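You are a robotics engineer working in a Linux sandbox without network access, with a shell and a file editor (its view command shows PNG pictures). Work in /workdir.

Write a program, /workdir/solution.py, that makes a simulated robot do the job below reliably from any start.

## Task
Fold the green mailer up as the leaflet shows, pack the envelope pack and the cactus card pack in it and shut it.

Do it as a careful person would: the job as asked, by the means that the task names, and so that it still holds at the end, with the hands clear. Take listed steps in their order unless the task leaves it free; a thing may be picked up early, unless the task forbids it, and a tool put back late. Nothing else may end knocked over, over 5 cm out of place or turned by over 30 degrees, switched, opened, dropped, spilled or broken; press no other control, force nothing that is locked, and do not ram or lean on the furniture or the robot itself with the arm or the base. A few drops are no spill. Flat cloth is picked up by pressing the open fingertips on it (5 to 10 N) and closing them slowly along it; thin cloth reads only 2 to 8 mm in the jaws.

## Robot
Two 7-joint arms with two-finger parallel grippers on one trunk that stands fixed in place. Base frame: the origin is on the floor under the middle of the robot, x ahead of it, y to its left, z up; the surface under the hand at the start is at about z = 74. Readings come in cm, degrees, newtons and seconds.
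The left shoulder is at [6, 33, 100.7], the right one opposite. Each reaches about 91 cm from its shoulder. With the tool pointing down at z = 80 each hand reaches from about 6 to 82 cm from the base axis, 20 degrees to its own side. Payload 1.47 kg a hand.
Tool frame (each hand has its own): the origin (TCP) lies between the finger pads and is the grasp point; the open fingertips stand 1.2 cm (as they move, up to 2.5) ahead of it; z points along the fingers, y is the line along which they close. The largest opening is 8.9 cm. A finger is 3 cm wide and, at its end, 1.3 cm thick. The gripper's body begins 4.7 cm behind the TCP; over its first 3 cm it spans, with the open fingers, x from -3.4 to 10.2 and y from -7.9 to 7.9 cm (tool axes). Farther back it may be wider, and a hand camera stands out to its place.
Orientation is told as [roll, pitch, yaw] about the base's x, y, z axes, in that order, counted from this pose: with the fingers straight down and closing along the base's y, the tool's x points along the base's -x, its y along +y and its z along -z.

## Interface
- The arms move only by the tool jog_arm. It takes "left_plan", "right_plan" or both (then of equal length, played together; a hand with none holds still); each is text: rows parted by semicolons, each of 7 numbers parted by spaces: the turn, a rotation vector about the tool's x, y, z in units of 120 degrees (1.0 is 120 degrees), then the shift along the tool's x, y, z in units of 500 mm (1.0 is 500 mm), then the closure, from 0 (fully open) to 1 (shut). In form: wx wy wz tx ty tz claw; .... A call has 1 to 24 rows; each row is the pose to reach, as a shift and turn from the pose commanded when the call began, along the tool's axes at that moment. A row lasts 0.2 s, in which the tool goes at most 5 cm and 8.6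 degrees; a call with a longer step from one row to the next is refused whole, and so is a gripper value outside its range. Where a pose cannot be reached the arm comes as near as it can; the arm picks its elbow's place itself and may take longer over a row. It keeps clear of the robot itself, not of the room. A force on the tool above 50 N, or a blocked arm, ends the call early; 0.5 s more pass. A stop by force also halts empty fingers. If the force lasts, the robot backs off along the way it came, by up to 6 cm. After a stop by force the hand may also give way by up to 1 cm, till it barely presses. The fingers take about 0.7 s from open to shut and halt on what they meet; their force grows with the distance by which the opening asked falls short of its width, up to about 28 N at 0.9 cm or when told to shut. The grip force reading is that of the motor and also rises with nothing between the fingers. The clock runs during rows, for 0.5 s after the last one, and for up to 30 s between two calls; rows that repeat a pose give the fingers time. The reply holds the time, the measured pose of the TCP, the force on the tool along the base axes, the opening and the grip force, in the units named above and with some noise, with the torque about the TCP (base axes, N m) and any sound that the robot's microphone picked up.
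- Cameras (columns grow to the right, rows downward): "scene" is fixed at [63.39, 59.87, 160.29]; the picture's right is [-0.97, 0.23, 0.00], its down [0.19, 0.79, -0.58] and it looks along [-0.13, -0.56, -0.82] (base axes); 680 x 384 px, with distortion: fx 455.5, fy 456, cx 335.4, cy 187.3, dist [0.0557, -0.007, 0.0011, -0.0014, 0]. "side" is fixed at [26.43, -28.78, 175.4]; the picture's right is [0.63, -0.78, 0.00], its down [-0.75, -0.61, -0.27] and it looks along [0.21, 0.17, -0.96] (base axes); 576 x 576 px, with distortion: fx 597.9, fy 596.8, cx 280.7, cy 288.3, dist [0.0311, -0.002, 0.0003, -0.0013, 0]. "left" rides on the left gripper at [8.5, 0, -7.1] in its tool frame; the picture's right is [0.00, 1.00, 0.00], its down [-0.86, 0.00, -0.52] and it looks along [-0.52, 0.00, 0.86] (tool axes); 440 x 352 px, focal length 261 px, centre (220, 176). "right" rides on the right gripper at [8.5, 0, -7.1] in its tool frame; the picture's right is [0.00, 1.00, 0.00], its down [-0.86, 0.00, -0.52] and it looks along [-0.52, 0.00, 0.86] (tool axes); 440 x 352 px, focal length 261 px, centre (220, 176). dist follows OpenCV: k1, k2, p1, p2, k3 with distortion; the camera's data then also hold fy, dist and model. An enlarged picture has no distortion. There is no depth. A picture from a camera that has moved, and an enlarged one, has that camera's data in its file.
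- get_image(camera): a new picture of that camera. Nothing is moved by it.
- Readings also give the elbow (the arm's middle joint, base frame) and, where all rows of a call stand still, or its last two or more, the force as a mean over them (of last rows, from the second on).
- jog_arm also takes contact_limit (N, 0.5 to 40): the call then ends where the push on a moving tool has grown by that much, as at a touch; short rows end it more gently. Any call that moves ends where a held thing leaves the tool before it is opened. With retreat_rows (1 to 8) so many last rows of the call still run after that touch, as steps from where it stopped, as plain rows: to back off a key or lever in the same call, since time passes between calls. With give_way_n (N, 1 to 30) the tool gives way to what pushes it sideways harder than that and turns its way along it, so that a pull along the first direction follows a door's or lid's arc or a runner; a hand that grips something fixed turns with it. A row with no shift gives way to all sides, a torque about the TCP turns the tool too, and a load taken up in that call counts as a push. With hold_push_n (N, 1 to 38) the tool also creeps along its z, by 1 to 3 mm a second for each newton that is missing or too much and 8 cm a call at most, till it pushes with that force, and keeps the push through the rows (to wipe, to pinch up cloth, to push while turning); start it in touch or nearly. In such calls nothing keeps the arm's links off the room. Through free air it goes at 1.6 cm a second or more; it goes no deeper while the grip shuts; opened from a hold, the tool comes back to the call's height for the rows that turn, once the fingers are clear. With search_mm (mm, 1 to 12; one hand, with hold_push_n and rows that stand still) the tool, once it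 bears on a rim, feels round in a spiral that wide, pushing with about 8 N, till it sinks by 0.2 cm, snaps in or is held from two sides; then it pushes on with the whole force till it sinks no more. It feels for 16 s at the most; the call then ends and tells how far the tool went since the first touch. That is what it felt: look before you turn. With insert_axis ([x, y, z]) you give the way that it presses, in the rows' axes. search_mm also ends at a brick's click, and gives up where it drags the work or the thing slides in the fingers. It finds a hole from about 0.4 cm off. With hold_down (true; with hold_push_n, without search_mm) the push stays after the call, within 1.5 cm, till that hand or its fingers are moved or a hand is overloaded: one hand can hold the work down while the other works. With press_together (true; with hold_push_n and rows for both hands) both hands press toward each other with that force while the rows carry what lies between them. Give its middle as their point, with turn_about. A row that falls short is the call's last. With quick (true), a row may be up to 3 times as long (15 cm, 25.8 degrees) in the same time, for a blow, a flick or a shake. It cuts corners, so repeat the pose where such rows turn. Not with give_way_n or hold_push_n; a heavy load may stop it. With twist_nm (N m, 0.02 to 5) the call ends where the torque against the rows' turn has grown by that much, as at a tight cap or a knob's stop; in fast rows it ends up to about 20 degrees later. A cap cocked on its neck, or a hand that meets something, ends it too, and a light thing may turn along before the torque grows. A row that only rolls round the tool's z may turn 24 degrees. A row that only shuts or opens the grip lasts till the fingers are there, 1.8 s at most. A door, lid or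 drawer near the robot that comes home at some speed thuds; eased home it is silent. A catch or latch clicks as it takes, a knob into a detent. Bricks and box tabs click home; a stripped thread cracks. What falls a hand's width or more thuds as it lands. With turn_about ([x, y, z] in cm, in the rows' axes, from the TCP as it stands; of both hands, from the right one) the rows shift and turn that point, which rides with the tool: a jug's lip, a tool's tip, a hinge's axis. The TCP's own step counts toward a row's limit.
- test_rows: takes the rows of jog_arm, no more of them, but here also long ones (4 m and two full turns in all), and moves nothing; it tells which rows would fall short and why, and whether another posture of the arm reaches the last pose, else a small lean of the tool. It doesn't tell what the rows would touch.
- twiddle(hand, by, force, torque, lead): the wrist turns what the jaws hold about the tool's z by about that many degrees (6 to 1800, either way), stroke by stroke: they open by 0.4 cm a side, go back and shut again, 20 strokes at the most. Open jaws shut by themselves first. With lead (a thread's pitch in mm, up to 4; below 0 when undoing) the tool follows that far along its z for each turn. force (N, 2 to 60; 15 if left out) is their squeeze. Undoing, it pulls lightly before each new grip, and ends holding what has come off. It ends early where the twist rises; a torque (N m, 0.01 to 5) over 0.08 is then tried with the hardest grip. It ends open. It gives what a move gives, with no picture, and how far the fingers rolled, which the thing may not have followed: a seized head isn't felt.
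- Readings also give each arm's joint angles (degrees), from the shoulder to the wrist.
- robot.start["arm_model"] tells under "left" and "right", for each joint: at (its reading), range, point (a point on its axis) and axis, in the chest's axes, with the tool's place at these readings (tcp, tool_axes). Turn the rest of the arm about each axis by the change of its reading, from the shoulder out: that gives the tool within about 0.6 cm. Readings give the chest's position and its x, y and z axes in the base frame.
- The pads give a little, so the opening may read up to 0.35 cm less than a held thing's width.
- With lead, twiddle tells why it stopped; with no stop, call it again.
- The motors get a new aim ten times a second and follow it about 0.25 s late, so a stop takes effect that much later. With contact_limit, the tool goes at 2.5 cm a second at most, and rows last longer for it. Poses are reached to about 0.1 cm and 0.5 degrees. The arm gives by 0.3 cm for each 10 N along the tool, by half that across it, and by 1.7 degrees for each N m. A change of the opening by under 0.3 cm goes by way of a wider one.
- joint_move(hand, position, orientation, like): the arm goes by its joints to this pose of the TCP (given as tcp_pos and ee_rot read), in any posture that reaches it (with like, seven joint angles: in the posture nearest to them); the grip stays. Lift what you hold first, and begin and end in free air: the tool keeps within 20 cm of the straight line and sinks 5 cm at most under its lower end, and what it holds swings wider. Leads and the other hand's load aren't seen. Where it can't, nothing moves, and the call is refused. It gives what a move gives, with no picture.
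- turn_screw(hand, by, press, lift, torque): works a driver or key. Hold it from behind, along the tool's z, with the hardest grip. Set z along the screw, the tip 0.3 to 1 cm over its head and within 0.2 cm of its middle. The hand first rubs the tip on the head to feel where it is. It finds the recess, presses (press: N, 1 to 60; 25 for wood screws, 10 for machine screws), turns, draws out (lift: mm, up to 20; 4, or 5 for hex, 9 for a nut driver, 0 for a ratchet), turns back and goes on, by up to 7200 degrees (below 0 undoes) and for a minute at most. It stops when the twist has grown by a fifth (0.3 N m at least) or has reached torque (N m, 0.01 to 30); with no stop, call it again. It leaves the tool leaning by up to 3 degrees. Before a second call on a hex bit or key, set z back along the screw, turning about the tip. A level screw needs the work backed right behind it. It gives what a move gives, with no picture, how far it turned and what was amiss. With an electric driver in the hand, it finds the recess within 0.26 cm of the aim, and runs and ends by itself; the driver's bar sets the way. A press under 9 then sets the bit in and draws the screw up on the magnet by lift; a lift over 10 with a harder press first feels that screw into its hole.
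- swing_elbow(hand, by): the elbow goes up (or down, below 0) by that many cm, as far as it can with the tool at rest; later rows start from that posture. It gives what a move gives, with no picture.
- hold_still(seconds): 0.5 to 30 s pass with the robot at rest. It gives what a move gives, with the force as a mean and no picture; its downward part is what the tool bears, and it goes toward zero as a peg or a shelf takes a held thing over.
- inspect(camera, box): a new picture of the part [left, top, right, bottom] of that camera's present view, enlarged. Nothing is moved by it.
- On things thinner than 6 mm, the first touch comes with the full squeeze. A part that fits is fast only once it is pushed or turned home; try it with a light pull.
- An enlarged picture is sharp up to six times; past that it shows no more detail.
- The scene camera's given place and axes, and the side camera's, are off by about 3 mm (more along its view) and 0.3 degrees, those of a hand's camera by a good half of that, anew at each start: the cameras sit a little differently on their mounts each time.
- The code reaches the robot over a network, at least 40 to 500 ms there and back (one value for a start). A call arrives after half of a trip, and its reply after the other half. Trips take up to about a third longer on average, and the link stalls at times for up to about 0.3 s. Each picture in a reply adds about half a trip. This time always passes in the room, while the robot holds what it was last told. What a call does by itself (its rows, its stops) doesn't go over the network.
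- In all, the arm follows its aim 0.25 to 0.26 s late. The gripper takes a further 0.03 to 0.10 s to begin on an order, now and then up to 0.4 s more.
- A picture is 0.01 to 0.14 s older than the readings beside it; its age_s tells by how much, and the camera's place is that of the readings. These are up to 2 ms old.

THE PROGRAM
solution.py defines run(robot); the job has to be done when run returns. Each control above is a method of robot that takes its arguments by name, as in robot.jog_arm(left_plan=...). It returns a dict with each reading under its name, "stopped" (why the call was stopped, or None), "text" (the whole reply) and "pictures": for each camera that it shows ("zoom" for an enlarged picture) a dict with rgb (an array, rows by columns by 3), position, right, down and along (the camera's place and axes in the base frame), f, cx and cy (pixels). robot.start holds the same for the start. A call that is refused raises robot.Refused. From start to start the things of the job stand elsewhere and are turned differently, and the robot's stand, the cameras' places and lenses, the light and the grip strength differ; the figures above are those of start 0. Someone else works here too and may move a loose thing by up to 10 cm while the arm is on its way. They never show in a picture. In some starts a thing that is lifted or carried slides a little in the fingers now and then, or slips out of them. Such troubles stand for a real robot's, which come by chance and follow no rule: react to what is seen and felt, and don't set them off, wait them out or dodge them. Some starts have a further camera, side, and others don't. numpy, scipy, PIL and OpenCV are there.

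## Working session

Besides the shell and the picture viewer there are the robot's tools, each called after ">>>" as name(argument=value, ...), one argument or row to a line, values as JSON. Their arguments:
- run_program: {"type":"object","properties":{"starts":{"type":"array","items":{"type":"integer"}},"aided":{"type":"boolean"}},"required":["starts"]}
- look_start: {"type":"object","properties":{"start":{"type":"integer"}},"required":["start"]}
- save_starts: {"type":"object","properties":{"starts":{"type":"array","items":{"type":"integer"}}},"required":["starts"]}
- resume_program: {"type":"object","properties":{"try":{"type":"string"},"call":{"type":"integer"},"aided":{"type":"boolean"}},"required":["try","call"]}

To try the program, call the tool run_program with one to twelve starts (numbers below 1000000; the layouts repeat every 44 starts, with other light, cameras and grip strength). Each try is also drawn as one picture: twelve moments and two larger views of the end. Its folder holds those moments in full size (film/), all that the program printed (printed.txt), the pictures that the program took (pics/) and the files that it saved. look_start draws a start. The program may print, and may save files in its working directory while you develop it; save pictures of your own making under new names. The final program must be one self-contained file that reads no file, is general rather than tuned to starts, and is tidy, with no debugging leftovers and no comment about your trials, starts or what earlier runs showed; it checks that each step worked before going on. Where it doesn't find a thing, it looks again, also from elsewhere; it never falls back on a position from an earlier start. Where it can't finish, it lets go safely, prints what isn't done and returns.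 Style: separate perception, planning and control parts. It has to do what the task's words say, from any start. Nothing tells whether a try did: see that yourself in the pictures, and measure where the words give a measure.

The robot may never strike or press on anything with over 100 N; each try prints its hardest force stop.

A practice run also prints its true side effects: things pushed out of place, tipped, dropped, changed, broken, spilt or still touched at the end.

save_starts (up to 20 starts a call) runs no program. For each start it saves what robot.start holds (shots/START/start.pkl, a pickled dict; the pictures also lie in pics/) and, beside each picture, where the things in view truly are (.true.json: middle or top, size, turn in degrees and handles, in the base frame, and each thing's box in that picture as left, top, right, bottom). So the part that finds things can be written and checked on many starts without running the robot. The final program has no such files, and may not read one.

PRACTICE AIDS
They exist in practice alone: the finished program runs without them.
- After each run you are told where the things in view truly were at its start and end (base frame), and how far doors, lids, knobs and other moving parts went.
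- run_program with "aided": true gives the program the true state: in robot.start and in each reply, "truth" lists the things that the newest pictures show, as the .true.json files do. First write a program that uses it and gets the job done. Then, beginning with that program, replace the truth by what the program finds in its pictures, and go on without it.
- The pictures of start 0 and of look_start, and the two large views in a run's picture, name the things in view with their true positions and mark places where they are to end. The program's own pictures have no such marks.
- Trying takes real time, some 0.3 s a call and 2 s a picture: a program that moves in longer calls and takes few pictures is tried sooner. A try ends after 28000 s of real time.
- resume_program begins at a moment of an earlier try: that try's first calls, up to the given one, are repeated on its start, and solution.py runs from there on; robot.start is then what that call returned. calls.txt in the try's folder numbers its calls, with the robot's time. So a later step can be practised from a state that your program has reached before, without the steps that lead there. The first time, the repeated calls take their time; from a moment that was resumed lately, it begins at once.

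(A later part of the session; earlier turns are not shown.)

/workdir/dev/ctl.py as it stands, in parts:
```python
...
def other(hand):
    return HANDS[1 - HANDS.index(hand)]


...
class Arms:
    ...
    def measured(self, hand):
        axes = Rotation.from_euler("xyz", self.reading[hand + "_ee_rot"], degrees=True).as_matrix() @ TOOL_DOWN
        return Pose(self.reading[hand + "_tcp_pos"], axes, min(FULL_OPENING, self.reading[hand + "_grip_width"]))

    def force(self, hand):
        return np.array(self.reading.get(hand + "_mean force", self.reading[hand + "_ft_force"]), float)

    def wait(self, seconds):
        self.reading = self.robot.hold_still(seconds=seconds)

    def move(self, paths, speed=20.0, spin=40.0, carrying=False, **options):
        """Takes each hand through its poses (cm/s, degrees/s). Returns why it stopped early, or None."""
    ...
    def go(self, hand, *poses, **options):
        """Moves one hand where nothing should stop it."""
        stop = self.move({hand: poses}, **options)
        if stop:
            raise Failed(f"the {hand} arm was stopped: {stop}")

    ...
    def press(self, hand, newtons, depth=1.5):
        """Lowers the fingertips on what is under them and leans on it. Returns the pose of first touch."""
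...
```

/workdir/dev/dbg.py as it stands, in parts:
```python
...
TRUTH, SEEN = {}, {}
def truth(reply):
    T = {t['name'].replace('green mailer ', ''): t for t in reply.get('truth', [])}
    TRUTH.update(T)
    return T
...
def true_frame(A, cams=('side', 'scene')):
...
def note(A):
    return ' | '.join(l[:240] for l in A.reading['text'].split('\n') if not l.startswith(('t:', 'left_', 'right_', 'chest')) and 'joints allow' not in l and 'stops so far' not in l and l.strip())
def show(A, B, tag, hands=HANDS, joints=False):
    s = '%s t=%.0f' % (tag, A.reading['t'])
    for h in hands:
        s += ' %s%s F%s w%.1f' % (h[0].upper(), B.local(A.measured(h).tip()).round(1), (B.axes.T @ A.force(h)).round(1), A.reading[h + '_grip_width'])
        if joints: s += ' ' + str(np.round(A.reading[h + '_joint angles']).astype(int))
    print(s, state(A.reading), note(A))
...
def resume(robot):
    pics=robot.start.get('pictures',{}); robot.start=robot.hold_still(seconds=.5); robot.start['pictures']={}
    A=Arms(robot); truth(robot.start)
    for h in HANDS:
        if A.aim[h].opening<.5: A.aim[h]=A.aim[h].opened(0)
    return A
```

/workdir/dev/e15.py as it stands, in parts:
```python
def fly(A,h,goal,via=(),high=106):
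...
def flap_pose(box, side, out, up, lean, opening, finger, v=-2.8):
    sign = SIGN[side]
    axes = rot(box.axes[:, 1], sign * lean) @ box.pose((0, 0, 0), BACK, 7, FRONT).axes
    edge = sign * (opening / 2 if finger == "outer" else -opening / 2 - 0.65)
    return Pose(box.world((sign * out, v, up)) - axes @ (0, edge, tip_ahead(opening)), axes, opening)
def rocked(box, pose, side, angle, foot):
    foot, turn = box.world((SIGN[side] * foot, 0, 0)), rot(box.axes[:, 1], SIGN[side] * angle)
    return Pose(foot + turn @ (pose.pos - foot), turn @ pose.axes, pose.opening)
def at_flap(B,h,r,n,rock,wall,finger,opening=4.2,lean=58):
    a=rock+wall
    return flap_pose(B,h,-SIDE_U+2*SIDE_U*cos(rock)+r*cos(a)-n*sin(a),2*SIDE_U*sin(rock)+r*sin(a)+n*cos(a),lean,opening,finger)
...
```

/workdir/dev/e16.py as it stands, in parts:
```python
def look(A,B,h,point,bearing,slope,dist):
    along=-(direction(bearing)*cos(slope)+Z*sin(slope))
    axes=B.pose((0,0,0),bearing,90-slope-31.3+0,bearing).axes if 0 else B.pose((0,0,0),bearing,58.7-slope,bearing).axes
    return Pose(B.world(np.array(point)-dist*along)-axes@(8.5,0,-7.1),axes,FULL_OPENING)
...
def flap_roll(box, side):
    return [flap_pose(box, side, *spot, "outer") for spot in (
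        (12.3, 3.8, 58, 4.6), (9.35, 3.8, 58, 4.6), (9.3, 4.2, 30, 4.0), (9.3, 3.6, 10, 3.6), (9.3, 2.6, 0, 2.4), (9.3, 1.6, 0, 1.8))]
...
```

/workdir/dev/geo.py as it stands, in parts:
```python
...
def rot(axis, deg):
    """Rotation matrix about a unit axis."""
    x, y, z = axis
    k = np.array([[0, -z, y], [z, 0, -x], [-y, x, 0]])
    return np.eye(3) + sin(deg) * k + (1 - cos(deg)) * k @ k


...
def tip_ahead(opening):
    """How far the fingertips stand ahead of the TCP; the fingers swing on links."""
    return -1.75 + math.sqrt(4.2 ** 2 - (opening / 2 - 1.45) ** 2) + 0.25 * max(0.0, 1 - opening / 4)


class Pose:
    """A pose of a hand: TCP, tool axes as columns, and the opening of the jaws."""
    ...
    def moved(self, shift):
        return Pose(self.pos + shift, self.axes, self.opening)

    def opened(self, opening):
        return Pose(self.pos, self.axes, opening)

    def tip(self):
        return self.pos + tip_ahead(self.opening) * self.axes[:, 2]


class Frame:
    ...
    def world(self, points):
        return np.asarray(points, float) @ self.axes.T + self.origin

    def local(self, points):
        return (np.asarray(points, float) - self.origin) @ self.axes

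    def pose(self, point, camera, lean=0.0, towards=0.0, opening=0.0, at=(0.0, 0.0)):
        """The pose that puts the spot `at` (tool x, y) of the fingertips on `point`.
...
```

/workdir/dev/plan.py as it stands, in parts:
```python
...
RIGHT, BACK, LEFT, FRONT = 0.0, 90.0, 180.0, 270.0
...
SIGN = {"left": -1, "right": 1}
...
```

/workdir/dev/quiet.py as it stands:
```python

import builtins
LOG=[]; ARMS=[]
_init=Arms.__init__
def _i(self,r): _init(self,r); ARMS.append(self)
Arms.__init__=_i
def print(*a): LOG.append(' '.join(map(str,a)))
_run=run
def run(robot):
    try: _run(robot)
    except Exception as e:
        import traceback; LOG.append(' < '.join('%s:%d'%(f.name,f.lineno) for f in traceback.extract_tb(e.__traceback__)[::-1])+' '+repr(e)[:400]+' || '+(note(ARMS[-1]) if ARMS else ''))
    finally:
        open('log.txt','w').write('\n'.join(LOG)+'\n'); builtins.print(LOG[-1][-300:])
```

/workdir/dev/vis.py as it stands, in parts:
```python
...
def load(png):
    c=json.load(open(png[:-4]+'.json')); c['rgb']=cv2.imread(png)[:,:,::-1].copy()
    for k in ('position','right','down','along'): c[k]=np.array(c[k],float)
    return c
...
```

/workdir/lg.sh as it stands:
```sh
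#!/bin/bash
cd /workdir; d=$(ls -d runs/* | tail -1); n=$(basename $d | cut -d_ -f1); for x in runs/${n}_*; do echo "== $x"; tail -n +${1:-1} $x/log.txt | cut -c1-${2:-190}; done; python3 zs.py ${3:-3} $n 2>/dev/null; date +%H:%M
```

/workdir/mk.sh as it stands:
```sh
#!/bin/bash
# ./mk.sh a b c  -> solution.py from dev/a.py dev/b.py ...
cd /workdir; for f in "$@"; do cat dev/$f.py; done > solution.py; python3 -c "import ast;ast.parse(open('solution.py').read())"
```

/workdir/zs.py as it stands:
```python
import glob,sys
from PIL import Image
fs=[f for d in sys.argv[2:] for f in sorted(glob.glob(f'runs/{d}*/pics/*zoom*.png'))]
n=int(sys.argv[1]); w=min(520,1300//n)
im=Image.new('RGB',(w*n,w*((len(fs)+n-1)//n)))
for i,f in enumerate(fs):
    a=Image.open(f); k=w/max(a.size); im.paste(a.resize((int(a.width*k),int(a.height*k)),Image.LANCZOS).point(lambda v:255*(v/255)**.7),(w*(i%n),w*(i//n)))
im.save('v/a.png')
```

View /workdir/v/b.png

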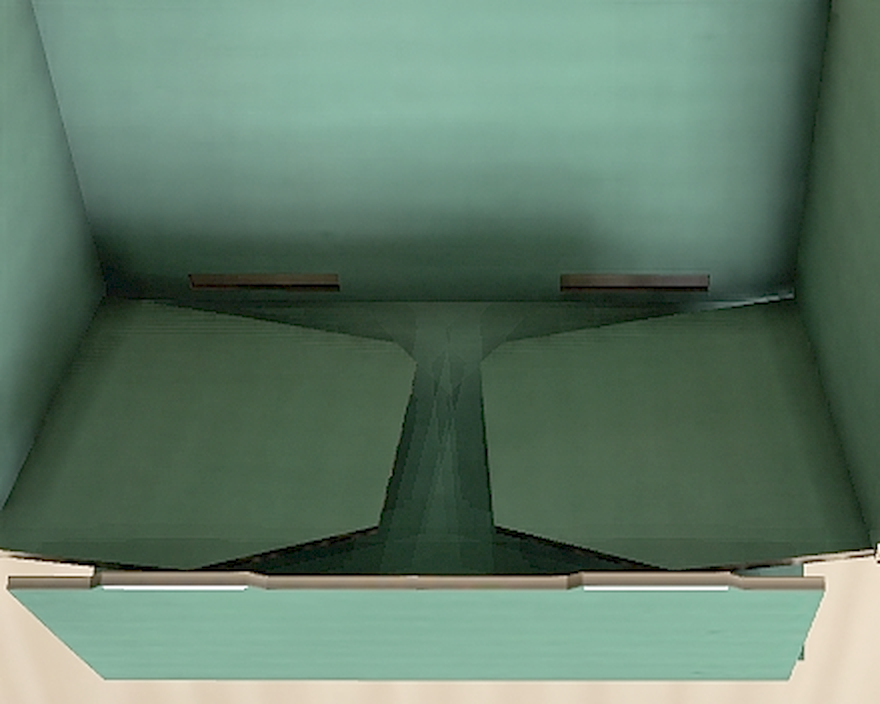

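```bash
cd /workdir; grep -n "" runs/039*/calls.txt | sed -n '196,216p' | cut -c1-110; python3 - <<'E'
import json,numpy as np,glob
c=json.load(open(glob.glob('runs/039*/pics/241_zoom.json')[0]))
def ray(x,y,z):
    d=np.array(c['along'])+np.array(c['right'])*(x/2-c['cx'])/c['f']+np.array(c['down'])*(y/2-c['cy'])/c['f']
    p=np.array(c['position']); return (p+d*(z-p[2])/d[2]).round(2)
for n,p in dict(slot_a=(190,275),slot_b=(340,275),slot_c=(192,290),slot2a=(561,275),slot2b=(709,275),corner1=(105,297),corner2=(795,297),mid=(450,300)).items(): print(n,ray(*p,74.15))
E
```

```text
196:196 359.6 s joint_move
197:197 360.4 s jog_arm
198:198 362.2 s jog_arm
199:199 363.3 s jog_arm
200:200 363.3 s get_image
201:201 364.9 s jog_arm
202:202 367.2 s joint_move
203:203 368.5 s jog_arm
204:204 368.6 s get_image
205:205 368.6 s inspect
206:206 370.0 s jog_arm
207:207 372.4 s joint_move
208:208 373.1 s jog_arm
209:209 373.2 s get_image
210:210 378.2 s joint_move
211:211 380.1 s jog_arm
212:212 381.2 s jog_arm
213:213 382.9 s jog_arm
214:214 384.1 s jog_arm
215:215 386.7 s jog_arm
216:216 387.8 s jog_arm
slot_a [49.32 11.7  74.15]
slot_b [46.81 11.73 74.15]
slot_c [49.34 12.03 74.15]
slot2a [43.11 11.77 74.15]
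slot2b [40.63 11.8  74.15]
corner1 [50.85 12.17 74.15]
corner2 [39.15 12.29 74.15]
mid [45.   12.3  74.15]
```

```bash
cd /workdir; grep -n "" runs/039*/calls.txt | sed -n '168,182p' | cut -c1-110; cat > dev/e17.py <<'E'
def fine(A,tag,h='right'):
    T=truth(A.reading); g=lambda n:TRUTH[h+' '+n]['now']
    print(tag,'t=%.1f'%A.reading['t'],B0.local(A.measured(h).tip()).round(2),(B0.axes.T@A.force(h)).round(1),'w%.2f g%.0f'%(A.reading[h+'_grip_width'],A.reading[h+'_grasp_force']),'ow %.1f top %.1f in %.1f'%(g('outer wall'),g('wall top'),g('inner wall')),note(A))
def run(robot):
    global B0
    A=resume(robot); B=B0=true_frame(A); h='right'; print(B.origin,B.yaw); fine(A,'start')
    print(repr(A.reading['text']))
    for op in (2.4,2.0,1.6,1.25,.9,0):
        A.go(h,flap_pose(B,h,9.15,2.3,0,max(op,.6),'outer').opened(op)); fine(A,'op%.1f'%op)
    print(repr(A.reading['text']))
    A.wait(3); fine(A,'wait')
    for op in (.9,1.25):
        A.go(h,A.aim[h].opened(op)); fine(A,'re%.1f'%op)
    for k in range(5):
        A.go(h,A.aim[h].moved(-Z*.25),speed=2); fine(A,'down')
        if A.force(h)[2]>12: break
    A.go(h,A.aim[h].moved(Z*1),speed=2); fine(A,'up')
    for op in (1.6,2,3):
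        A.go(h,A.aim[h].opened(op)); fine(A,'re%.1f'%op)
    A.go(h,A.aim[h].moved(Z*8)); fine(A,'off'); A.wait(5); fine(A,'later')
    fly(A,'right',look(A,B,'right',(8.6,0,1),LEFT,60,20)) if 0 else None
    A.robot.inspect(camera='left',box=[0,0,440,352])
E
./mk.sh geo ctl plan dbg st walls e12 e13 e14 e15 e16 e17 quiet
```

```text
168:168 314.2 s jog_arm
169:169 315.5 s jog_arm
170:170 317.9 s jog_arm
171:171 319.5 s jog_arm
172:172 321.7 s jog_arm
173:173 323.6 s jog_arm
174:174 324.6 s jog_arm
175:175 325.4 s jog_arm
176:176 326.6 s jog_arm
177:177 328.2 s jog_arm
178:178 329.9 s jog_arm
179:179 329.9 s get_image
180:180 331.7 s jog_arm
181:181 335.3 s joint_move
182:182 337.3 s jog_arm
```

>>> resume_program(
  try="039_start10",
  call=173,
  aided=true,
)

```text
start 10: the program ran to its end; ended at 347 s after 19 calls; force stops 0; side effects: mailer flap is still touched; mailer left back ear is still touched; picture: runs/040_start10/film.png
truly, at the start (base frame, cm): green mailer middle [43.7, 13.9, 74.1], turned -79.0 degrees; envelope pack middle [49.0, -15.3, 74.8], turned -35.0 degrees; green mailer inside top [44.1, 14.0, 74.2], turned -79.0 degrees; cactus card pack middle [37.1, -19.8, 74.9], turned -63.0 degrees; mailer leaflet middle [73.9, -19.0, 87.3], turned -90.0 degrees; green mailer front wall middle [35.1, 12.1, 74.1], turned to 0.0 degrees (shut 90.0, open 0.0); green mailer right inner wall middle [47.4, -4.3, 74.1], turned to 0.0 degrees (shut 90.0, open 0.0); green mailer left front ear middle [32.9, 23.4, 74.1], turned to -0.0 degrees (shut 90.0, open 0.0); green mailer right front ear middle [37.5, 0.9, 74.1], turned to -0.0 degrees (shut 90.0, open 0.0); green mailer left outer wall middle [41.3, 25.7, 74.1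], turned to -0.0 degrees (shut 90.0, open 0.0); green mailer right outer wall middle [46.1, 2.0, 74.1], turned to -0.0 degrees (shut 90.0, open 0.0); green mailer right wall top middle [46.8, -1.1, 74.1], turned to 0.0 degrees (shut 90.0, open 0.0); green mailer back wall middle [52.4, 15.6, 74.1], turned to -0.0 degrees (shut 90.0, open 0.0); green mailer left wall top middle [40.6, 28.9, 74.1], turned to 0.0 degrees (shut 90.0, open 0.0); green mailer left back ear middle [49.9, 26.8, 74.1], turned to 0.0 degrees (shut 90.0, open 0.0); green mailer left inner wall middle [40.0, 32.0, 74.1], turned to 0.0 degrees (shut 90.0, open 0.0)
truly, at the end (base frame, cm): green mailer middle [43.0, 5.0, 74.4], turned -106.0 degrees; envelope pack middle [51.1, -29.0, 74.8], turned 0.0 degrees; green mailer inside top [43.4, 4.8, 74.5], turned -106.0 degrees; cactus card pack middle [37.1, -28.9, 74.9], turned 0.0 degrees; green mailer left back ear middle [48.7, 12.7, 77.1], turned to 89.4 degrees (shut 90.0, open 0.0); green mailer left front ear middle [42.0, 15.2, 77.2], turned to 76.0 degrees (shut 90.0, open 0.0); green mailer left outer wall middle [46.2, 16.6, 74.5], turned to 9.5 degrees (shut 90.0, open 0.0); green mailer right lid wing middle [45.5, -5.8, 86.7], turned to 34.4 degrees (shut 90.0, open 0.0); green mailer right inner wall middle [40.3, -4.7, 80.9], turned to 60.6 degrees (shut 90.0, open 0.0); green mailer left wall top middle [47.1, 19.7, 74.9], turned to 0.1 degrees (shut 90.0, open 0.0); green mailer right wall top middle [39.5, -7.4, 79.6], turned to 48.4 degrees (shut 90.0, open 0.0); green mailer left lid wing middle [52.3, 13.7, 85.9], turned to -1.4 degrees (shut 90.0, open 0.0); green mailer left inner wall middle [47.9, 22.7, 75.3], turned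 to 0.1 degrees (shut 90.0, open 0.0); green mailer right front ear middle [37.0, -2.8, 77.9], turned to 81.5 degrees (shut 90.0, open 0.0); green mailer back wall middle [48.8, 3.4, 77.4], turned to 85.9 degrees (shut 90.0, open 0.0); green mailer right outer wall middle [40.0, -5.6, 77.1], turned to 48.9 degrees (shut 90.0, open 0.0)
truly, parts that move: green mailer front wall turns from 90 (shut) to 0 (open) degrees: 0 at the start, 0 to 0 on the way, 0 at the end; green mailer right inner wall turns from 90 (shut) to 0 (open) degrees: 0 at the start, 0 to 0 on the way, 0 at the end; green mailer left front ear turns from 90 (shut) to 0 (open) degrees: -0 at the start, -0 to -0 on the way, -0 at the end; green mailer right front ear turns from 90 (shut) to 0 (open) degrees: -0 at the start, -0 to -0 on the way, -0 at the end; green mailer left outer wall turns from 90 (shut) to 0 (open) degrees: -0 at the start, -0 to -0 on the way, -0 at the end; green mailer right outer wall turns from 90 (shut) to 0 (open) degrees: -0 at the start, -0 to -0 on the way, -0 at the end; green mailer right wall top turns from 90 (shut) to 0 (open) degrees: 0 at the start, 0 to 0 on the way, 0 at the end; green mailer back wall turns from 90 (shut) to 0 (open) degrees: -0 at the start, -0 to -0 on the way, -0 at the end
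later t=347.2 [ 8.78 -2.95 11.1 ] [ 0.9 -0.1 -0.1] w3.03 g0 ow 48.9 top 48.4 in 60.6
```

```bash
cd /workdir; ./lg.sh 1 1500 2
```

```text
== runs/040_start10
[44.1  4.3 74. ] -98.0490617016745
start t=321.8 [ 8.85 -0.54  3.96] [1.2 0.8 2. ] w3.63 g2 ow 88.6 top 91.1 in 51.9 
't: 321.8\nleft_tcp_pos: [45.99, 13.69, 79.04]\nleft_ee_rot: [1.0, 28.2, 164.9]\nleft_ft_force: [-3.0, 3.0, 9.5]\nleft_mean force: [-2.83, 3.22, 10.0]\nleft_torque: [-0.09, -0.53, 0.15]\nleft_grip_width: 0.2\nleft_grasp_force: 24.2\nleft_joint angles: [63.3, 12.6, -37.5, 155.5, -10.2, -13.5, 23.4]\nleft_elbow: [13.32, 25.23, 128.42]\nright_tcp_pos: [42.02, -4.83, 80.36]\nright_ee_rot: [-10.7, 6.9, 177.8]\nright_ft_force: [0.8, -0.6, 1.5]\nright_mean force: [0.65, -1.34, 1.95]\nright_torque: [0.31, 0.02, -0.25]\nright_grip_width: 3.63\nright_grasp_force: 1.6\nright_joint angles: [75.4, 10.7, -35.8, 140.9, 28.4, 20.1, 16.4]\nright_elbow: [11.46, -24.88, 128.76]\nchest position: [-0.17, -0.04, 100.55]\nchest axes: [[1.0, 0.0, 0.0002], [0.0, 1.0, 0.0], [-0.0002, 0.0, 1.0]]'
op2.4 t=322.8 [ 8.25 -1.95  3.24] [11.   6.2 18.1] w2.51 g3 ow 89.2 top 92.2 in 74.9 
op2.0 t=323.6 [ 8.12 -1.97  3.27] [ 6.3  7.8 13.8] w2.19 g6 ow 89.2 top 91.8 in 75.3 
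op1.6 t=324.8 [ 8.12 -1.95  3.3 ] [ 0.3  8.9 10.7] w1.94 g8 ow 89.2 top 87.3 in 81.7 
op1.2 t=326.1 [ 8.27 -2.11  3.11] [ 2.1 10.3 12.8] w1.59 g9 ow 89.2 top 86.6 in 82.7 
op0.9 t=327.3 [ 8.08 -2.04  3.27] [-1.9  8.  11. ] w1.23 g11 ow 89.2 top 84.6 in 85.6 
op0.0 t=328.6 [ 8.26 -2.16  3.37] [-4.2  9.5 10.5] w1.10 g26 ow 89.2 top 81.6 in 90.1 
"t: 328.6\nleft_tcp_pos: [45.73, 13.67, 79.06]\nleft_ee_rot: [0.8, 28.5, 164.5]\nleft_ft_force: [-7.9, 4.2, 11.5]\nleft_torque: [-0.12, -0.73, 0.05]\nleft_grip_width: 0.2\nleft_grasp_force: 24.2\nleft_joint angles: [63.9, 12.6, -37.9, 156.0, -10.0, -14.2, 23.1]\nleft_elbow: [13.39, 25.2, 128.64]\nright_tcp_pos: [40.46, -3.69, 79.88]\nright_ee_rot: [-4.2, 7.2, 168.3]\nright_ft_force: [10.0, 2.8, 10.5]\nright_torque: [2.36, 0.06, -1.76]\nright_grip_width: 1.1\nright_grasp_force: 25.7\nright_joint angles: [86.3, 14.1, -43.5, 138.7, 14.9, 24.1, 42.6]\nright_elbow: [10.27, -22.27, 127.98]\nright joints allow a turn about the tool's z of: [170.0, -240.0]\nchest position: [-0.18, -0.04, 100.55]\nchest axes: [[1.0, 0.0, 0.0003], [0.0, 1.0, 0.0], [-0.0003, 0.0, 1.0]]"
wait t=332.1 [ 8.31 -2.18  3.37] [-4.2 10.   9.9] w1.02 g23 ow 89.4 top 77.7 in 96.3 
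re0.9 t=333.3 [ 8.58 -1.97  3.17] [ 1.   7.9 10.8] w1.19 g8 ow 89.4 top 77.1 in 97.2 
re1.2 t=334.5 [ 8.68 -2.22  3.06] [ 1.9  7.3 10.8] w1.54 g8 ow 89.4 top 77.1 in 97.3 
down t=335.3 [ 8.66 -2.22  3.05] [ 3.9  5.9 13.5] w1.54 g7 ow 89.4 top 77.1 in 97.3 
up t=336.4 [ 8.66 -2.4   3.49] [-1.   7.3  4.7] w1.54 g7 ow 89.6 top 74.0 in 104.0 
re1.6 t=337.7 [ 8.93 -2.43  3.48] [1.8 5.3 5.4] w1.78 g6 ow 89.6 top 74.4 in 103.9 
re2.0 t=339.0 [ 8.81 -2.62  3.53] [2.3 5.4 5.2] w2.19 g5 ow 89.6 top 74.3 in 104.1 
re3.0 t=339.9 [ 9.03 -2.74  3.35] [3.9 3.1 5.2] w3.06 g3 ow 89.6 top 74.3 in 104.0 
off t=341.6 [ 8.81 -2.79 11.23] [ 0.4 -0.1 -0.5] w3.03 g0 ow 49.4 top 48.4 in 60.6 
later t=347.2 [ 8.78 -2.95 11.1 ] [ 0.9 -0.1 -0.1] w3.03 g0 ow 48.9 top 48.4 in 60.6 
10:23
```

```bash
cd /workdir; sed -n '152,166p' runs/039*/calls.txt | cut -c1-110; cat > dev/e17.py <<'E'
def fine(A,tag,h='right'):
    T=truth(A.reading); g=lambda n:TRUTH[h+' '+n]['now']
    print(tag,'t=%.1f'%A.reading['t'],B0.local(A.measured(h).tip()).round(2),(B0.axes.T@A.force(h)).round(1),'w%.2f g%.0f'%(A.reading[h+'_grip_width'],A.reading[h+'_grasp_force']),'ow %.1f top %.1f in %.1f'%(g('outer wall'),g('wall top'),g('inner wall')),'yaw',TRUTH['green mailer']['yaw'],note(A))
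def flap_pose(box, side, out, up, lean, opening, finger, v=-2.0):
    sign = SIGN[side]
    axes = rot(box.axes[:, 1], sign * lean) @ box.pose((0, 0, 0), BACK, 17, FRONT).axes
    edge = sign * (opening / 2 if finger == "outer" else -opening / 2 - 0.65)
    return Pose(box.world((sign * out, v, up)) - axes @ (0, edge, tip_ahead(opening)), axes, opening)
def flap(A,B,h,foot):
    o=other(h); g=A.aim[o]; R=25
    fly(A,h,at_flap(B,h,15.5,-1.5,R,0,'inner'))
    A.go(o,*[rocked(B,g,o,a,foot) for a in (8,16,R)],speed=5,spin=20); show(A,B,'rocked')
    A.go(h,*[at_flap(B,h,r,n,R,0,'inner') for r,n in ((10.3,-1.5),(10,.8),(8.4,3))],speed=8); show(A,B,'tilt',[h])
    A.go(h,*[at_flap(B,h,r,n,R,0,'inner') for r,n in ((6.4,3.85),(4.6,3.85))],speed=8); show(A,B,'fold',[h])
    A.move({o:[rocked(B,g,o,a,foot) for a in (R,16,8,0)],h:[at_flap(B,h,5,0,a,w,'outer') for a,w in ((R,10),(16,24),(8,38),(0,52))]},speed=6,spin=20); show(A,B,'down')
    A.go(h,*[at_flap(B,h,r,-.1,0,w,'outer',op) for r,w,op in ((4.7,65,4.2),(4.3,78,4.4),(3.9,88,4.6))],speed=6); show(A,B,'up',[h],True)
    for p in flap_roll(B,h)[2:5]:
        A.go(h,p,speed=6,spin=30); show(A,B,'flap',[h],True)
def run(robot):
    global B0
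    A=resume(robot); B=B0=true_frame(A); h='right'; print(B.origin,B.yaw)
    flap(A,B,h,9.9); B=B0=true_frame(A); fine(A,'start')
    for op in (2.0,1.6,1.25,.9,.55):
        A.go(h,flap_pose(B,h,9.15,2.7,0,max(op,.6),'outer').opened(op)); fine(A,'op%.2f'%op)
    A.wait(3); fine(A,'wait')
    for k in range(3):
        A.go(h,A.aim[h].moved(-Z*.2),speed=1); fine(A,'down')
    A.go(h,A.aim[h].opened(0)); fine(A,'shut')
    for op in (.5,.85,1.2):
        A.go(h,A.aim[h].opened(op)); fine(A,'re%.1f'%op)
    for op in (1.6,2,3):
        A.go(h,A.aim[h].opened(op)); fine(A,'re%.1f'%op)
    A.go(h,A.aim[h].moved(Z*8)); fine(A,'off'); A.wait(5); fine(A,'later')
    A.robot.inspect(camera='left',box=[0,0,440,352])
E
./mk.sh geo ctl plan dbg st walls e12 e13 e14 e15 e16 e17 quiet
```

```text
152 291.6 s joint_move
153 293.2 s jog_arm
154 294.7 s jog_arm
155 295.9 s jog_arm
156 297.2 s jog_arm
157 298.1 s jog_arm
158 299.3 s jog_arm
159 300.5 s jog_arm
160 301.6 s jog_arm
161 302.8 s jog_arm
162 303.7 s jog_arm
163 303.8 s get_image
164 305.3 s jog_arm
165 308.6 s joint_move
166 310.1 s jog_arm
```

>>> resume_program(
  try="039_start10",
  call=162,
  aided=true,
)

```text
start 10: the program ran to its end; ended at 348 s after 33 calls; force stops 0; side effects: mailer left back ear is still touched; picture: runs/041_start10/film.png
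truly, at the start (base frame, cm): green mailer middle [43.7, 13.9, 74.1], turned -79.0 degrees; envelope pack middle [49.0, -15.3, 74.8], turned -35.0 degrees; green mailer inside top [44.1, 14.0, 74.2], turned -79.0 degrees; cactus card pack middle [37.1, -19.8, 74.9], turned -63.0 degrees; mailer leaflet middle [73.9, -19.0, 87.3], turned -90.0 degrees; green mailer front wall middle [35.1, 12.1, 74.1], turned to 0.0 degrees (shut 90.0, open 0.0); green mailer right inner wall middle [47.4, -4.3, 74.1], turned to 0.0 degrees (shut 90.0, open 0.0); green mailer left front ear middle [32.9, 23.4, 74.1], turned to -0.0 degrees (shut 90.0, open 0.0); green mailer right front ear middle [37.5, 0.9, 74.1], turned to -0.0 degrees (shut 90.0, open 0.0); green mailer left outer wall middle [41.3, 25.7, 74.1], turned to -0.0 degrees (shut 90.0, open 0.0); green mailer right outer wall middle [46.1, 2.0, 74.1], turned to -0.0 degrees (shut 90.0, open 0.0); green mailer right wall top middle [46.8, -1.1, 74.1], turned to 0.0 degrees (shut 90.0, open 0.0); green mailer back wall middle [52.4, 15.6, 74.1], turned to -0.0 degrees (shut 90.0, open 0.0); green mailer left wall top middle [40.6, 28.9, 74.1], turned to 0.0 degrees (shut 90.0, open 0.0); green mailer left back ear middle [49.9, 26.8, 74.1], turned to 0.0 degrees (shut 90.0, open 0.0); green mailer left inner wall middle [40.0, 32.0, 74.1], turned to 0.0 degrees (shut 90.0, open 0.0)
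truly, at the end (base frame, cm): green mailer middle [44.1, 3.8, 74.2], turned -97.0 degrees; envelope pack middle [51.1, -29.0, 74.8], turned 0.0 degrees; green mailer inside top [44.5, 3.7, 74.3], turned -97.0 degrees; cactus card pack middle [37.1, -28.9, 74.9], turned 0.0 degrees; green mailer left back ear middle [48.8, 12.6, 77.1], turned to 80.6 degrees (shut 90.0, open 0.0); green mailer left front ear middle [41.7, 13.6, 77.2], turned to 75.9 degrees (shut 90.0, open 0.0); green mailer left outer wall middle [45.6, 15.7, 74.6], turned to 9.9 degrees (shut 90.0, open 0.0); green mailer right wall top middle [43.1, -5.0, 80.3], turned to 74.9 degrees (shut 90.0, open 0.0); green mailer left wall top middle [46.0, 18.9, 75.1], turned to 0.1 degrees (shut 90.0, open 0.0); green mailer right front ear middle [39.5, -4.6, 77.3], turned to 89.5 degrees (shut 90.0, open 0.0); green mailer left inner wall middle [46.4, 22.0, 75.7], turned to 0.1 degrees (shut 90.0, open 0.0); green mailer right inner wall middle [43.1, -4.7, 77.4], turned to 104.3 degrees (shut 90.0, open 0.0); green mailer right outer wall middle [43.0, -5.2, 77.2], turned to 89.6 degrees (shut 90.0, open 0.0); green mailer left lid wing middle [52.8, 13.4, 85.9], turned to 0.1 degrees (shut 90.0, open 0.0); green mailer right lid wing middle [50.2, -7.5, 86.0], turned to 0.3 degrees (shut 90.0, open 0.0); green mailer right back ear middle [46.5, -5.4, 77.3], turned to 89.5 degrees (shut 90.0, open 0.0)
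truly, parts that move: green mailer front wall turns from 90 (shut) to 0 (open) degrees: 0 at the start, 0 to 0 on the way, 0 at the end; green mailer right inner wall turns from 90 (shut) to 0 (open) degrees: 0 at the start, 0 to 0 on the way, 0 at the end; green mailer left front ear turns from 90 (shut) to 0 (open) degrees: -0 at the start, -0 to -0 on the way, -0 at the end; green mailer right front ear turns from 90 (shut) to 0 (open) degrees: -0 at the start, -0 to -0 on the way, -0 at the end; green mailer left outer wall turns from 90 (shut) to 0 (open) degrees: -0 at the start, -0 to -0 on the way, -0 at the end; green mailer right outer wall turns from 90 (shut) to 0 (open) degrees: -0 at the start, -0 to -0 on the way, -0 at the end; green mailer right wall top turns from 90 (shut) to 0 (open) degrees: 0 at the start, 0 to 0 on the way, 0 at the end; green mailer back wall turns from 90 (shut) to 0 (open) degrees: -0 at the start, -0 to -0 on the way, -0 at the end
later t=348.2 [ 8.84 -2.27 10.1 ] [-0.   0.   0.1] w2.95 g0 ow 89.6 top 74.9 in 104.3 yaw -97.0
```

```bash
cd /workdir; ./lg.sh 1 220 2
```

```text
== runs/041_start10
[45.   3.1 74. ] -90.57293869768348
rocked t=312 L[-11.1   1.9   2.4] F[0.9 0.8 2.5] w0.2 R[23.5 -2.  10.5] F[ 0.1  0.2 -1. ] w4.2 [45.0, 3.9, 77.8] -90.0 24 lbe=74 low=24 lfe=76 bw=84 fw=86 lid=-6  
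tilt t=314 R[15.2 -2.1 11.5] F[ 1.2 -0.7  0. ] w4.2 riw=4 rwt=5 row=20 rfe=76  
fold t=315 R[11.5 -2.1 10.9] F[ 0.8  0.5 -0.1] w4.2 [44.5, 4.5, 78.0] -93.0 25 lbe=77 rwt=2 riw=1 row=40 rfe=78 rbe=82 bw=86  
down t=318 L[-10.1   2.1   3. ] F[-1.2  0.2  6.6] w0.2 R[11.1 -1.9  5.7] F[ 0.9 -0.2 -0.2] w4.2 [44.4, 3.8, 74.2] -96.0 1 lbe=80 low=10 row=83 rfe=88 rbe=89  
up t=319 R[ 8.4 -2.   5.8] F[ 2.9 -2.1  1.4] w4.6 [ 51  10 -30 150 119  52 -76] [44.1, 4.1, 74.2] -98.0 1 rwt=30 lbe=82 row=91 riw=12 rfe=94 rbe=102  
flap t=321 R[ 7.5 -2.   5.4] F[ 0.6 -0.6  1.8] w4.0 [ 62   7 -21 143 102  12 -52] rwt=78 riw=18 rfe=97 rbe=98  
flap t=323 R[ 7.5 -1.9  3.9] F[-1.7  0.6  1.6] w3.6 [ 91  14 -47 146  32   8  17] rwt=84 row=88 riw=58 rfe=89 rbe=89  
flap t=324 R[ 8.  -1.9  2.7] F[-1.4 -0.8  0.7] w2.5 [103  23 -58 142  24  16  28] riw=85 fw=84  
start t=323.6 [ 8.89 -0.13  2.65] [-1.3 -1.   0.7] w2.46 g1 ow 89.2 top 85.2 in 84.6 yaw -97.0 
op2.00 t=324.6 [ 8.11 -1.86  2.76] [-1.1  0.8  0.8] w2.01 g0 ow 88.9 top 82.6 in 80.0 yaw -99.0 
op1.60 t=325.9 [ 8.35 -1.99  2.67] [0.7 0.6 0.7] w1.51 g1 ow 89.2 top 85.2 in 84.0 yaw -100.0 
op1.25 t=326.6 [ 8.31 -1.87  2.69] [-1.6  2.   0.1] w1.33 g3 ow 89.3 top 80.8 in 91.2 yaw -100.0 
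op0.90 t=327.9 [ 8.63 -1.94  2.8 ] [-1.9  1.   0.1] w0.87 g2 ow 89.7 top 74.2 in 104.7 yaw -100.0 
op0.55 t=329.1 [ 8.96 -1.79  2.62] [-1.9  3.2 -0.3] w0.68 g20 ow 89.7 top 73.9 in 106.4 yaw -99.0 
wait t=332.7 [ 8.96 -1.78  2.62] [-1.5  3.  -0. ] w0.68 g20 ow 89.7 top 73.9 in 106.4 yaw -99.0 
down t=333.4 [ 8.71 -1.73  2.43] [0.2 3.1 0.8] w0.68 g19 ow 89.8 top 74.0 in 106.2 yaw -99.0 
down t=334.2 [ 8.88 -1.92  2.43] [1.1 0.7 6.3] w0.68 g20 ow 90.0 top 74.1 in 106.2 yaw -99.0 
down t=334.9 [ 8.89 -1.91  2.42] [ 2.1 -0.2 10. ] w0.68 g19 ow 90.0 top 74.2 in 106.1 yaw -99.0 
shut t=335.7 [ 8.89 -1.91  2.42] [0.7 1.1 9.8] w0.68 g19 ow 90.0 top 74.2 in 106.1 yaw -99.0 
re0.5 t=336.9 [ 8.9  -1.89  2.45] [-0.1  0.9  0.9] w0.68 g5 ow 89.7 top 74.3 in 105.9 yaw -99.0 
re0.8 t=338.1 [ 8.87 -1.88  2.42] [-0.   0.1 -0. ] w0.85 g0 ow 89.7 top 74.9 in 104.3 yaw -98.0 
re1.2 t=338.9 [ 8.88 -1.87  2.42] [-0.1  0.2 -0.1] w1.15 g0 ow 89.7 top 74.9 in 104.3 yaw -98.0 
re1.6 t=339.8 [ 8.89 -1.88  2.42] [-0.2 -0.  -0.2] w1.55 g0 ow 89.6 top 74.9 in 104.3 yaw -98.0 
re2.0 t=340.8 [ 8.89 -1.89  2.41] [-0.2 -0.1 -0.2] w1.95 g0 ow 89.6 top 74.9 in 104.3 yaw -98.0 
re3.0 t=341.7 [ 8.88 -1.91  2.41] [-0.1 -0.1 -0.3] w2.95 g0 ow 89.6 top 74.9 in 104.3 yaw -98.0 
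off t=342.7 [ 8.85 -2.27 10.08] [ 1.  -0.4  0.2] w2.95 g0 ow 89.7 top 74.9 in 104.3 yaw -97.0 
later t=348.2 [ 8.84 -2.27 10.1 ] [-0.   0.   0.1] w2.95 g0 ow 89.6 top 74.9 in 104.3 yaw -97.0 
10:29
```

```bash
cd /workdir; cat >> dev/quiet.py <<'E'
class Spy:
    def __init__(s,r): s.__dict__['r']=r
    def __setattr__(s,k,v): setattr(s.r,k,v)
    def __getattr__(s,k):
        f=getattr(s.r,k)
        if k not in ('jog_arm','hold_still','joint_move'): return f
        def g(**kw):
            r=f(**kw)
            for l in r['text'].split('\n'):
                if re.search('click|sound|thud|hear|snap',l): print('   SOUND t=%.1f'%r['t'],l[:200])
            return r
        return g
_run2=run
def run(robot): _run2(Spy(robot))
E
cat > dev/e18.py <<'E'
def run(robot):
    global B0
    A=resume(robot); B=B0=true_frame(A); h='right'; print(B.origin,B.yaw)
    flap(A,B,h,9.9); B=B0=true_frame(A); fine(A,'start')
    A.go(h,flap_pose(B,h,9.15,2.7,0,.6,'outer').opened(0)); fine(A,'shut')
    A.go(h,A.aim[h].opened(3)); A.go(h,A.aim[h].moved(Z*8)); fine(A,'off'); B=B0=true_frame(A)
    p=B.pose((8.7,-1.5,7.0),RIGHT,20,RIGHT); fly(A,h,p,high=92); 
    A.press(h,0); fine(A,'touch')
    for k in range(6):
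        q=A.aim[h].moved(-Z*.12); A.go(h,q,q,q,q,q,speed=1); fine(A,'down')
        if A.force(h)[2]>20: break
    A.wait(5); fine(A,'held')
    A.go(h,A.aim[h].moved(Z*2),speed=2); fine(A,'up'); A.wait(3); fine(A,'later')
    p=B.pose((6.5,-1.5,4.8),RIGHT,0,RIGHT); A.go(h,p.moved(Z*4),p,speed=6)
    for k in range(6):
        q=p.moved(B.axes@(.5+.25*k,0,0)); A.go(h,q,q,q,speed=1); fine(A,'pull')
        if np.linalg.norm(A.force(h))>5: break
    A.go(h,p,p.moved(Z*5),speed=6); fine(A,'end')
E
./mk.sh geo ctl plan dbg st walls e12 e13 e14 e15 e16 e17 e18 quiet
```

```text
(no output)
```

>>> resume_program(
  try="039_start10",
  call=162,
  aided=true,
)

```text
start 10: the program ran to its end; ended at 372 s after 43 calls; force stops 0; side effects: mailer left back ear is still touched; picture: runs/042_start10/film.png
truly, at the start (base frame, cm): green mailer middle [43.7, 13.9, 74.1], turned -79.0 degrees; envelope pack middle [49.0, -15.3, 74.8], turned -35.0 degrees; green mailer inside top [44.1, 14.0, 74.2], turned -79.0 degrees; cactus card pack middle [37.1, -19.8, 74.9], turned -63.0 degrees; mailer leaflet middle [73.9, -19.0, 87.3], turned -90.0 degrees; green mailer front wall middle [35.1, 12.1, 74.1], turned to 0.0 degrees (shut 90.0, open 0.0); green mailer right inner wall middle [47.4, -4.3, 74.1], turned to 0.0 degrees (shut 90.0, open 0.0); green mailer left front ear middle [32.9, 23.4, 74.1], turned to -0.0 degrees (shut 90.0, open 0.0); green mailer right front ear middle [37.5, 0.9, 74.1], turned to -0.0 degrees (shut 90.0, open 0.0); green mailer left outer wall middle [41.3, 25.7, 74.1], turned to -0.0 degrees (shut 90.0, open 0.0); green mailer right outer wall middle [46.1, 2.0, 74.1], turned to -0.0 degrees (shut 90.0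, open 0.0); green mailer right wall top middle [46.8, -1.1, 74.1], turned to 0.0 degrees (shut 90.0, open 0.0); green mailer back wall middle [52.4, 15.6, 74.1], turned to -0.0 degrees (shut 90.0, open 0.0); green mailer left wall top middle [40.6, 28.9, 74.1], turned to 0.0 degrees (shut 90.0, open 0.0); green mailer left back ear middle [49.9, 26.8, 74.1], turned to 0.0 degrees (shut 90.0, open 0.0); green mailer left inner wall middle [40.0, 32.0, 74.1], turned to 0.0 degrees (shut 90.0, open 0.0)
truly, at the end (base frame, cm): green mailer middle [44.2, 3.6, 74.1], turned -96.0 degrees; envelope pack middle [51.1, -29.0, 74.8], turned 0.0 degrees; green mailer inside top [44.6, 3.5, 74.2], turned -96.0 degrees; cactus card pack middle [37.1, -28.9, 74.9], turned 0.0 degrees; green mailer left back ear middle [48.7, 12.5, 77.1], turned to 79.6 degrees (shut 90.0, open 0.0); green mailer left front ear middle [41.6, 13.4, 77.2], turned to 75.9 degrees (shut 90.0, open 0.0); green mailer left outer wall middle [45.5, 15.6, 74.6], turned to 9.7 degrees (shut 90.0, open 0.0); green mailer left wall top middle [45.8, 18.7, 75.2], turned to 0.2 degrees (shut 90.0, open 0.0); green mailer right inner wall middle [43.0, -8.3, 80.4], turned to 62.7 degrees (shut 90.0, open 0.0); green mailer left inner wall middle [46.2, 21.9, 75.7], turned to 0.2 degrees (shut 90.0, open 0.0); green mailer right front ear middle [39.6, -5.4, 77.2], turned to 77.9 degrees (shut 90.0, open 0.0); green mailer left lid wing middle [52.7, 13.3, 85.9], turned to 0.1 degrees (shut 90.0, open 0.0); green mailer right lid wing middle [50.5, -7.6, 85.9], turned to 0.3 degrees (shut 90.0, open 0.0); green mailer right back ear middle [46.8, -6.0, 77.1], turned to 80.4 degrees (shut 90.0, open 0.0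); green mailer right wall top middle [42.8, -10.2, 78.0], turned to 33.4 degrees (shut 90.0, open 0.0); green mailer back wall middle [50.3, 2.9, 77.1], turned to 85.2 degrees (shut 90.0, open 0.0)
truly, parts that move: green mailer front wall turns from 90 (shut) to 0 (open) degrees: 0 at the start, 0 to 0 on the way, 0 at the end; green mailer right inner wall turns from 90 (shut) to 0 (open) degrees: 0 at the start, 0 to 0 on the way, 0 at the end; green mailer left front ear turns from 90 (shut) to 0 (open) degrees: -0 at the start, -0 to -0 on the way, -0 at the end; green mailer right front ear turns from 90 (shut) to 0 (open) degrees: -0 at the start, -0 to -0 on the way, -0 at the end; green mailer left outer wall turns from 90 (shut) to 0 (open) degrees: -0 at the start, -0 to -0 on the way, -0 at the end; green mailer right outer wall turns from 90 (shut) to 0 (open) degrees: -0 at the start, -0 to -0 on the way, -0 at the end; green mailer right wall top turns from 90 (shut) to 0 (open) degrees: 0 at the start, 0 to 0 on the way, 0 at the end; green mailer back wall turns from 90 (shut) to 0 (open) degrees: -0 at the start, -0 to -0 on the way, -0 at the end
end t=371.5 [ 6.43 -1.43  9.76] [ 0.7  0.9 -0.3] w0.00 g22 ow 37.9 top 33.4 in 62.7 yaw -96.0
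```

```bash
cd /workdir; ./lg.sh 4 220 2
```

```text
== runs/042_start10
fold t=315 R[11.4 -1.9 10.9] F[ 0.3 -0.5 -0.4] w4.2 [44.5, 4.4, 77.9] -93.0 25 lbe=77 rwt=2 riw=1 row=40 rfe=78 rbe=81  
down t=318 L[-10.1   2.1   2.8] F[-0.9  1.4  6.7] w0.2 R[11.  -1.9  5.8] F[-0.3 -0.1 -0.4] w4.2 [44.4, 3.8, 74.3] -96.0 2 lbe=80 low=10 row=83 rfe=88 rbe=89  
up t=319 R[ 8.2 -2.2  5.8] F[ 2.8 -2.6  2.9] w4.6 [ 52  11 -31 150 118  52 -76] [44.2, 4.0, 74.2] -98.0 1 rwt=30 lbe=82 row=91 riw=11 rfe=96 rbe=105  
flap t=321 R[ 7.4 -2.1  5.6] F[ 1.2 -1.1  5.2] w4.1 [ 63   7 -22 143 104  12 -54] rwt=69 riw=27 rfe=99 rbe=109  
flap t=323 R[ 7.4 -2.   3.9] F[-0.8  0.5  2.5] w3.6 [ 92  14 -47 146  34   7  16] rwt=59 riw=93 row=89 rfe=89 rbe=89  
flap t=324 R[ 8.1 -1.8  2.6] F[-1.5  1.2  0.8] w2.4 [104  23 -58 142  25  15  27] riw=112 fw=82  
start t=324.1 [ 9.08 -0.12  2.61] [-1.6  1.   0.8] w2.37 g1 ow 89.6 top 59.8 in 111.8 yaw -97.0 
shut t=325.4 [ 8.96 -1.63  2.7 ] [-2.5  5.9  0.7] w0.72 g28 ow 90.1 top 61.4 in 118.4 yaw -100.0 
off t=328.2 [ 9.06 -2.23 10.48] [-0.4  0.3  1.2] w3.06 g0 ow 49.4 top 35.1 in 65.3 yaw -99.0 
touch t=339.2 [ 8.75 -1.57  6.63] [-0.1  0.1  0.1] w0.00 g22 ow 44.8 top 39.6 in 75.7 yaw -97.0 
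down t=340.7 [ 8.76 -1.57  6.58] [ 0.2 -0.1  1.3] w0.00 g22 ow 44.6 top 39.8 in 76.3 yaw -97.0 
down t=342.3 [ 8.77 -1.57  6.54] [ 0.4 -0.4  2.8] w0.00 g22 ow 44.6 top 39.8 in 76.3 yaw -97.0 
down t=343.8 [ 8.75 -1.56  6.51] [ 1.1 -1.9  6.8] w0.00 g22 ow 44.6 top 40.0 in 76.2 yaw -97.0 
down t=345.4 [ 8.73 -1.55  6.5 ] [ 2.3 -2.5  9.1] w0.00 g22 ow 44.7 top 40.2 in 76.2 yaw -97.0 
down t=346.9 [ 8.63 -1.53  6.39] [ 2.8 -3.6 11.6] w0.00 g22 ow 45.0 top 40.4 in 76.2 yaw -97.0 
down t=348.5 [ 8.68 -1.52  6.37] [ 2.2 -3.8 11.4] w0.00 g22 ow 44.5 top 40.6 in 76.2 yaw -97.0 
held t=354.2 [ 8.71 -1.36  6.48] [ 2.3 -3.3 10.7] w0.00 g21 ow 43.9 top 41.5 in 76.2 yaw -97.0 
up t=355.8 [ 8.54 -1.55  8.06] [0. 0. 0.] w0.00 g22 ow 43.8 top 36.2 in 67.7 yaw -97.0 
later t=359.3 [ 8.53 -1.55  8.04] [-0.  -0.1  0.2] w0.00 g22 ow 43.8 top 36.2 in 67.8 yaw -97.0 
pull t=362.8 [ 6.99 -1.51  4.71] [-0.2  0.  -0. ] w0.00 g23 ow 44.4 top 35.1 in 65.2 yaw -97.0 
pull t=364.1 [ 7.28 -1.55  4.74] [-0.2 -0.3  0.3] w0.00 g23 ow 43.6 top 34.4 in 64.4 yaw -97.0 
pull t=365.5 [ 7.44 -1.47  4.84] [-0.2  0.4 -0.2] w0.00 g22 ow 42.4 top 34.1 in 63.9 yaw -97.0 
pull t=366.8 [ 7.68 -1.51  4.83] [0.1 0.2 0.2] w0.00 g22 ow 41.4 top 33.7 in 63.1 yaw -97.0 
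pull t=368.2 [ 7.98 -1.55  4.6 ] [-0.3  0.1  0.3] w0.00 g23 ow 40.3 top 33.5 in 62.9 yaw -97.0 
pull t=369.6 [ 8.19 -1.45  4.81] [-1.1  0.1  0.8] w0.00 g22 ow 37.9 top 33.4 in 62.7 yaw -96.0 
end t=371.5 [ 6.43 -1.43  9.76] [ 0.7  0.9 -0.3] w0.00 g22 ow 37.9 top 33.4 in 62.7 yaw -96.0 
10:32
```

```bash
cd /workdir; cat > dev/e18.py <<'E'
def run(robot):
    global B0
    A=resume(robot); B=B0=true_frame(A); h='right'; print(B.origin,B.yaw)
    flap(A,B,h,9.9); B=B0=true_frame(A); fine(A,'start')
    P=lambda w,op:flap_pose(B,h,9.15,w,0,max(op,.6),'outer').opened(op)
    A.go(h,P(3.3,2.4)); fine(A,'raised')
    for op in (.25,0):
        A.go(h,P(3.3,op)); fine(A,'shut')
        for w in (3,2.7,2.4,2.1,1.8):
            A.go(h,P(w,op),P(w,op),speed=1); fine(A,'slide')
            if A.force(h)[2]>32: break
        A.wait(3); fine(A,'wait')
        A.go(h,A.aim[h].opened(.9)); fine(A,'loose')
        A.go(h,P(3.3,.9),speed=3); fine(A,'raised')
    A.go(h,A.aim[h].opened(3)); A.go(h,A.aim[h].moved(Z*8)); fine(A,'off'); B=B0=true_frame(A)
    p=B.pose((8.7,-1.5,7.0),RIGHT,20,RIGHT); fly(A,h,p,high=92); 
    A.press(h,0); fine(A,'touch')
    for k in range(4):
        q=A.aim[h].moved(-Z*.16); A.go(h,q,q,q,q,q,speed=1); fine(A,'down')
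        if A.force(h)[2]>20: break
    A.go(h,A.aim[h].moved(Z*2),speed=2); fine(A,'up'); A.wait(3); fine(A,'later')
    p=B.pose((6.5,-1.5,4.8),RIGHT,0,RIGHT); A.go(h,p.moved(Z*4),p,speed=6)
    for k in range(5):
        q=p.moved(B.axes@(1+.25*k,0,0)); A.go(h,q,q,q,speed=1); fine(A,'pull')
        if np.linalg.norm(A.force(h))>5: break
    A.go(h,p,p.moved(Z*5),speed=6); fine(A,'end')
E
./mk.sh geo ctl plan dbg st walls e12 e13 e14 e15 e16 e17 e18 quiet
```

```text
(no output)
```

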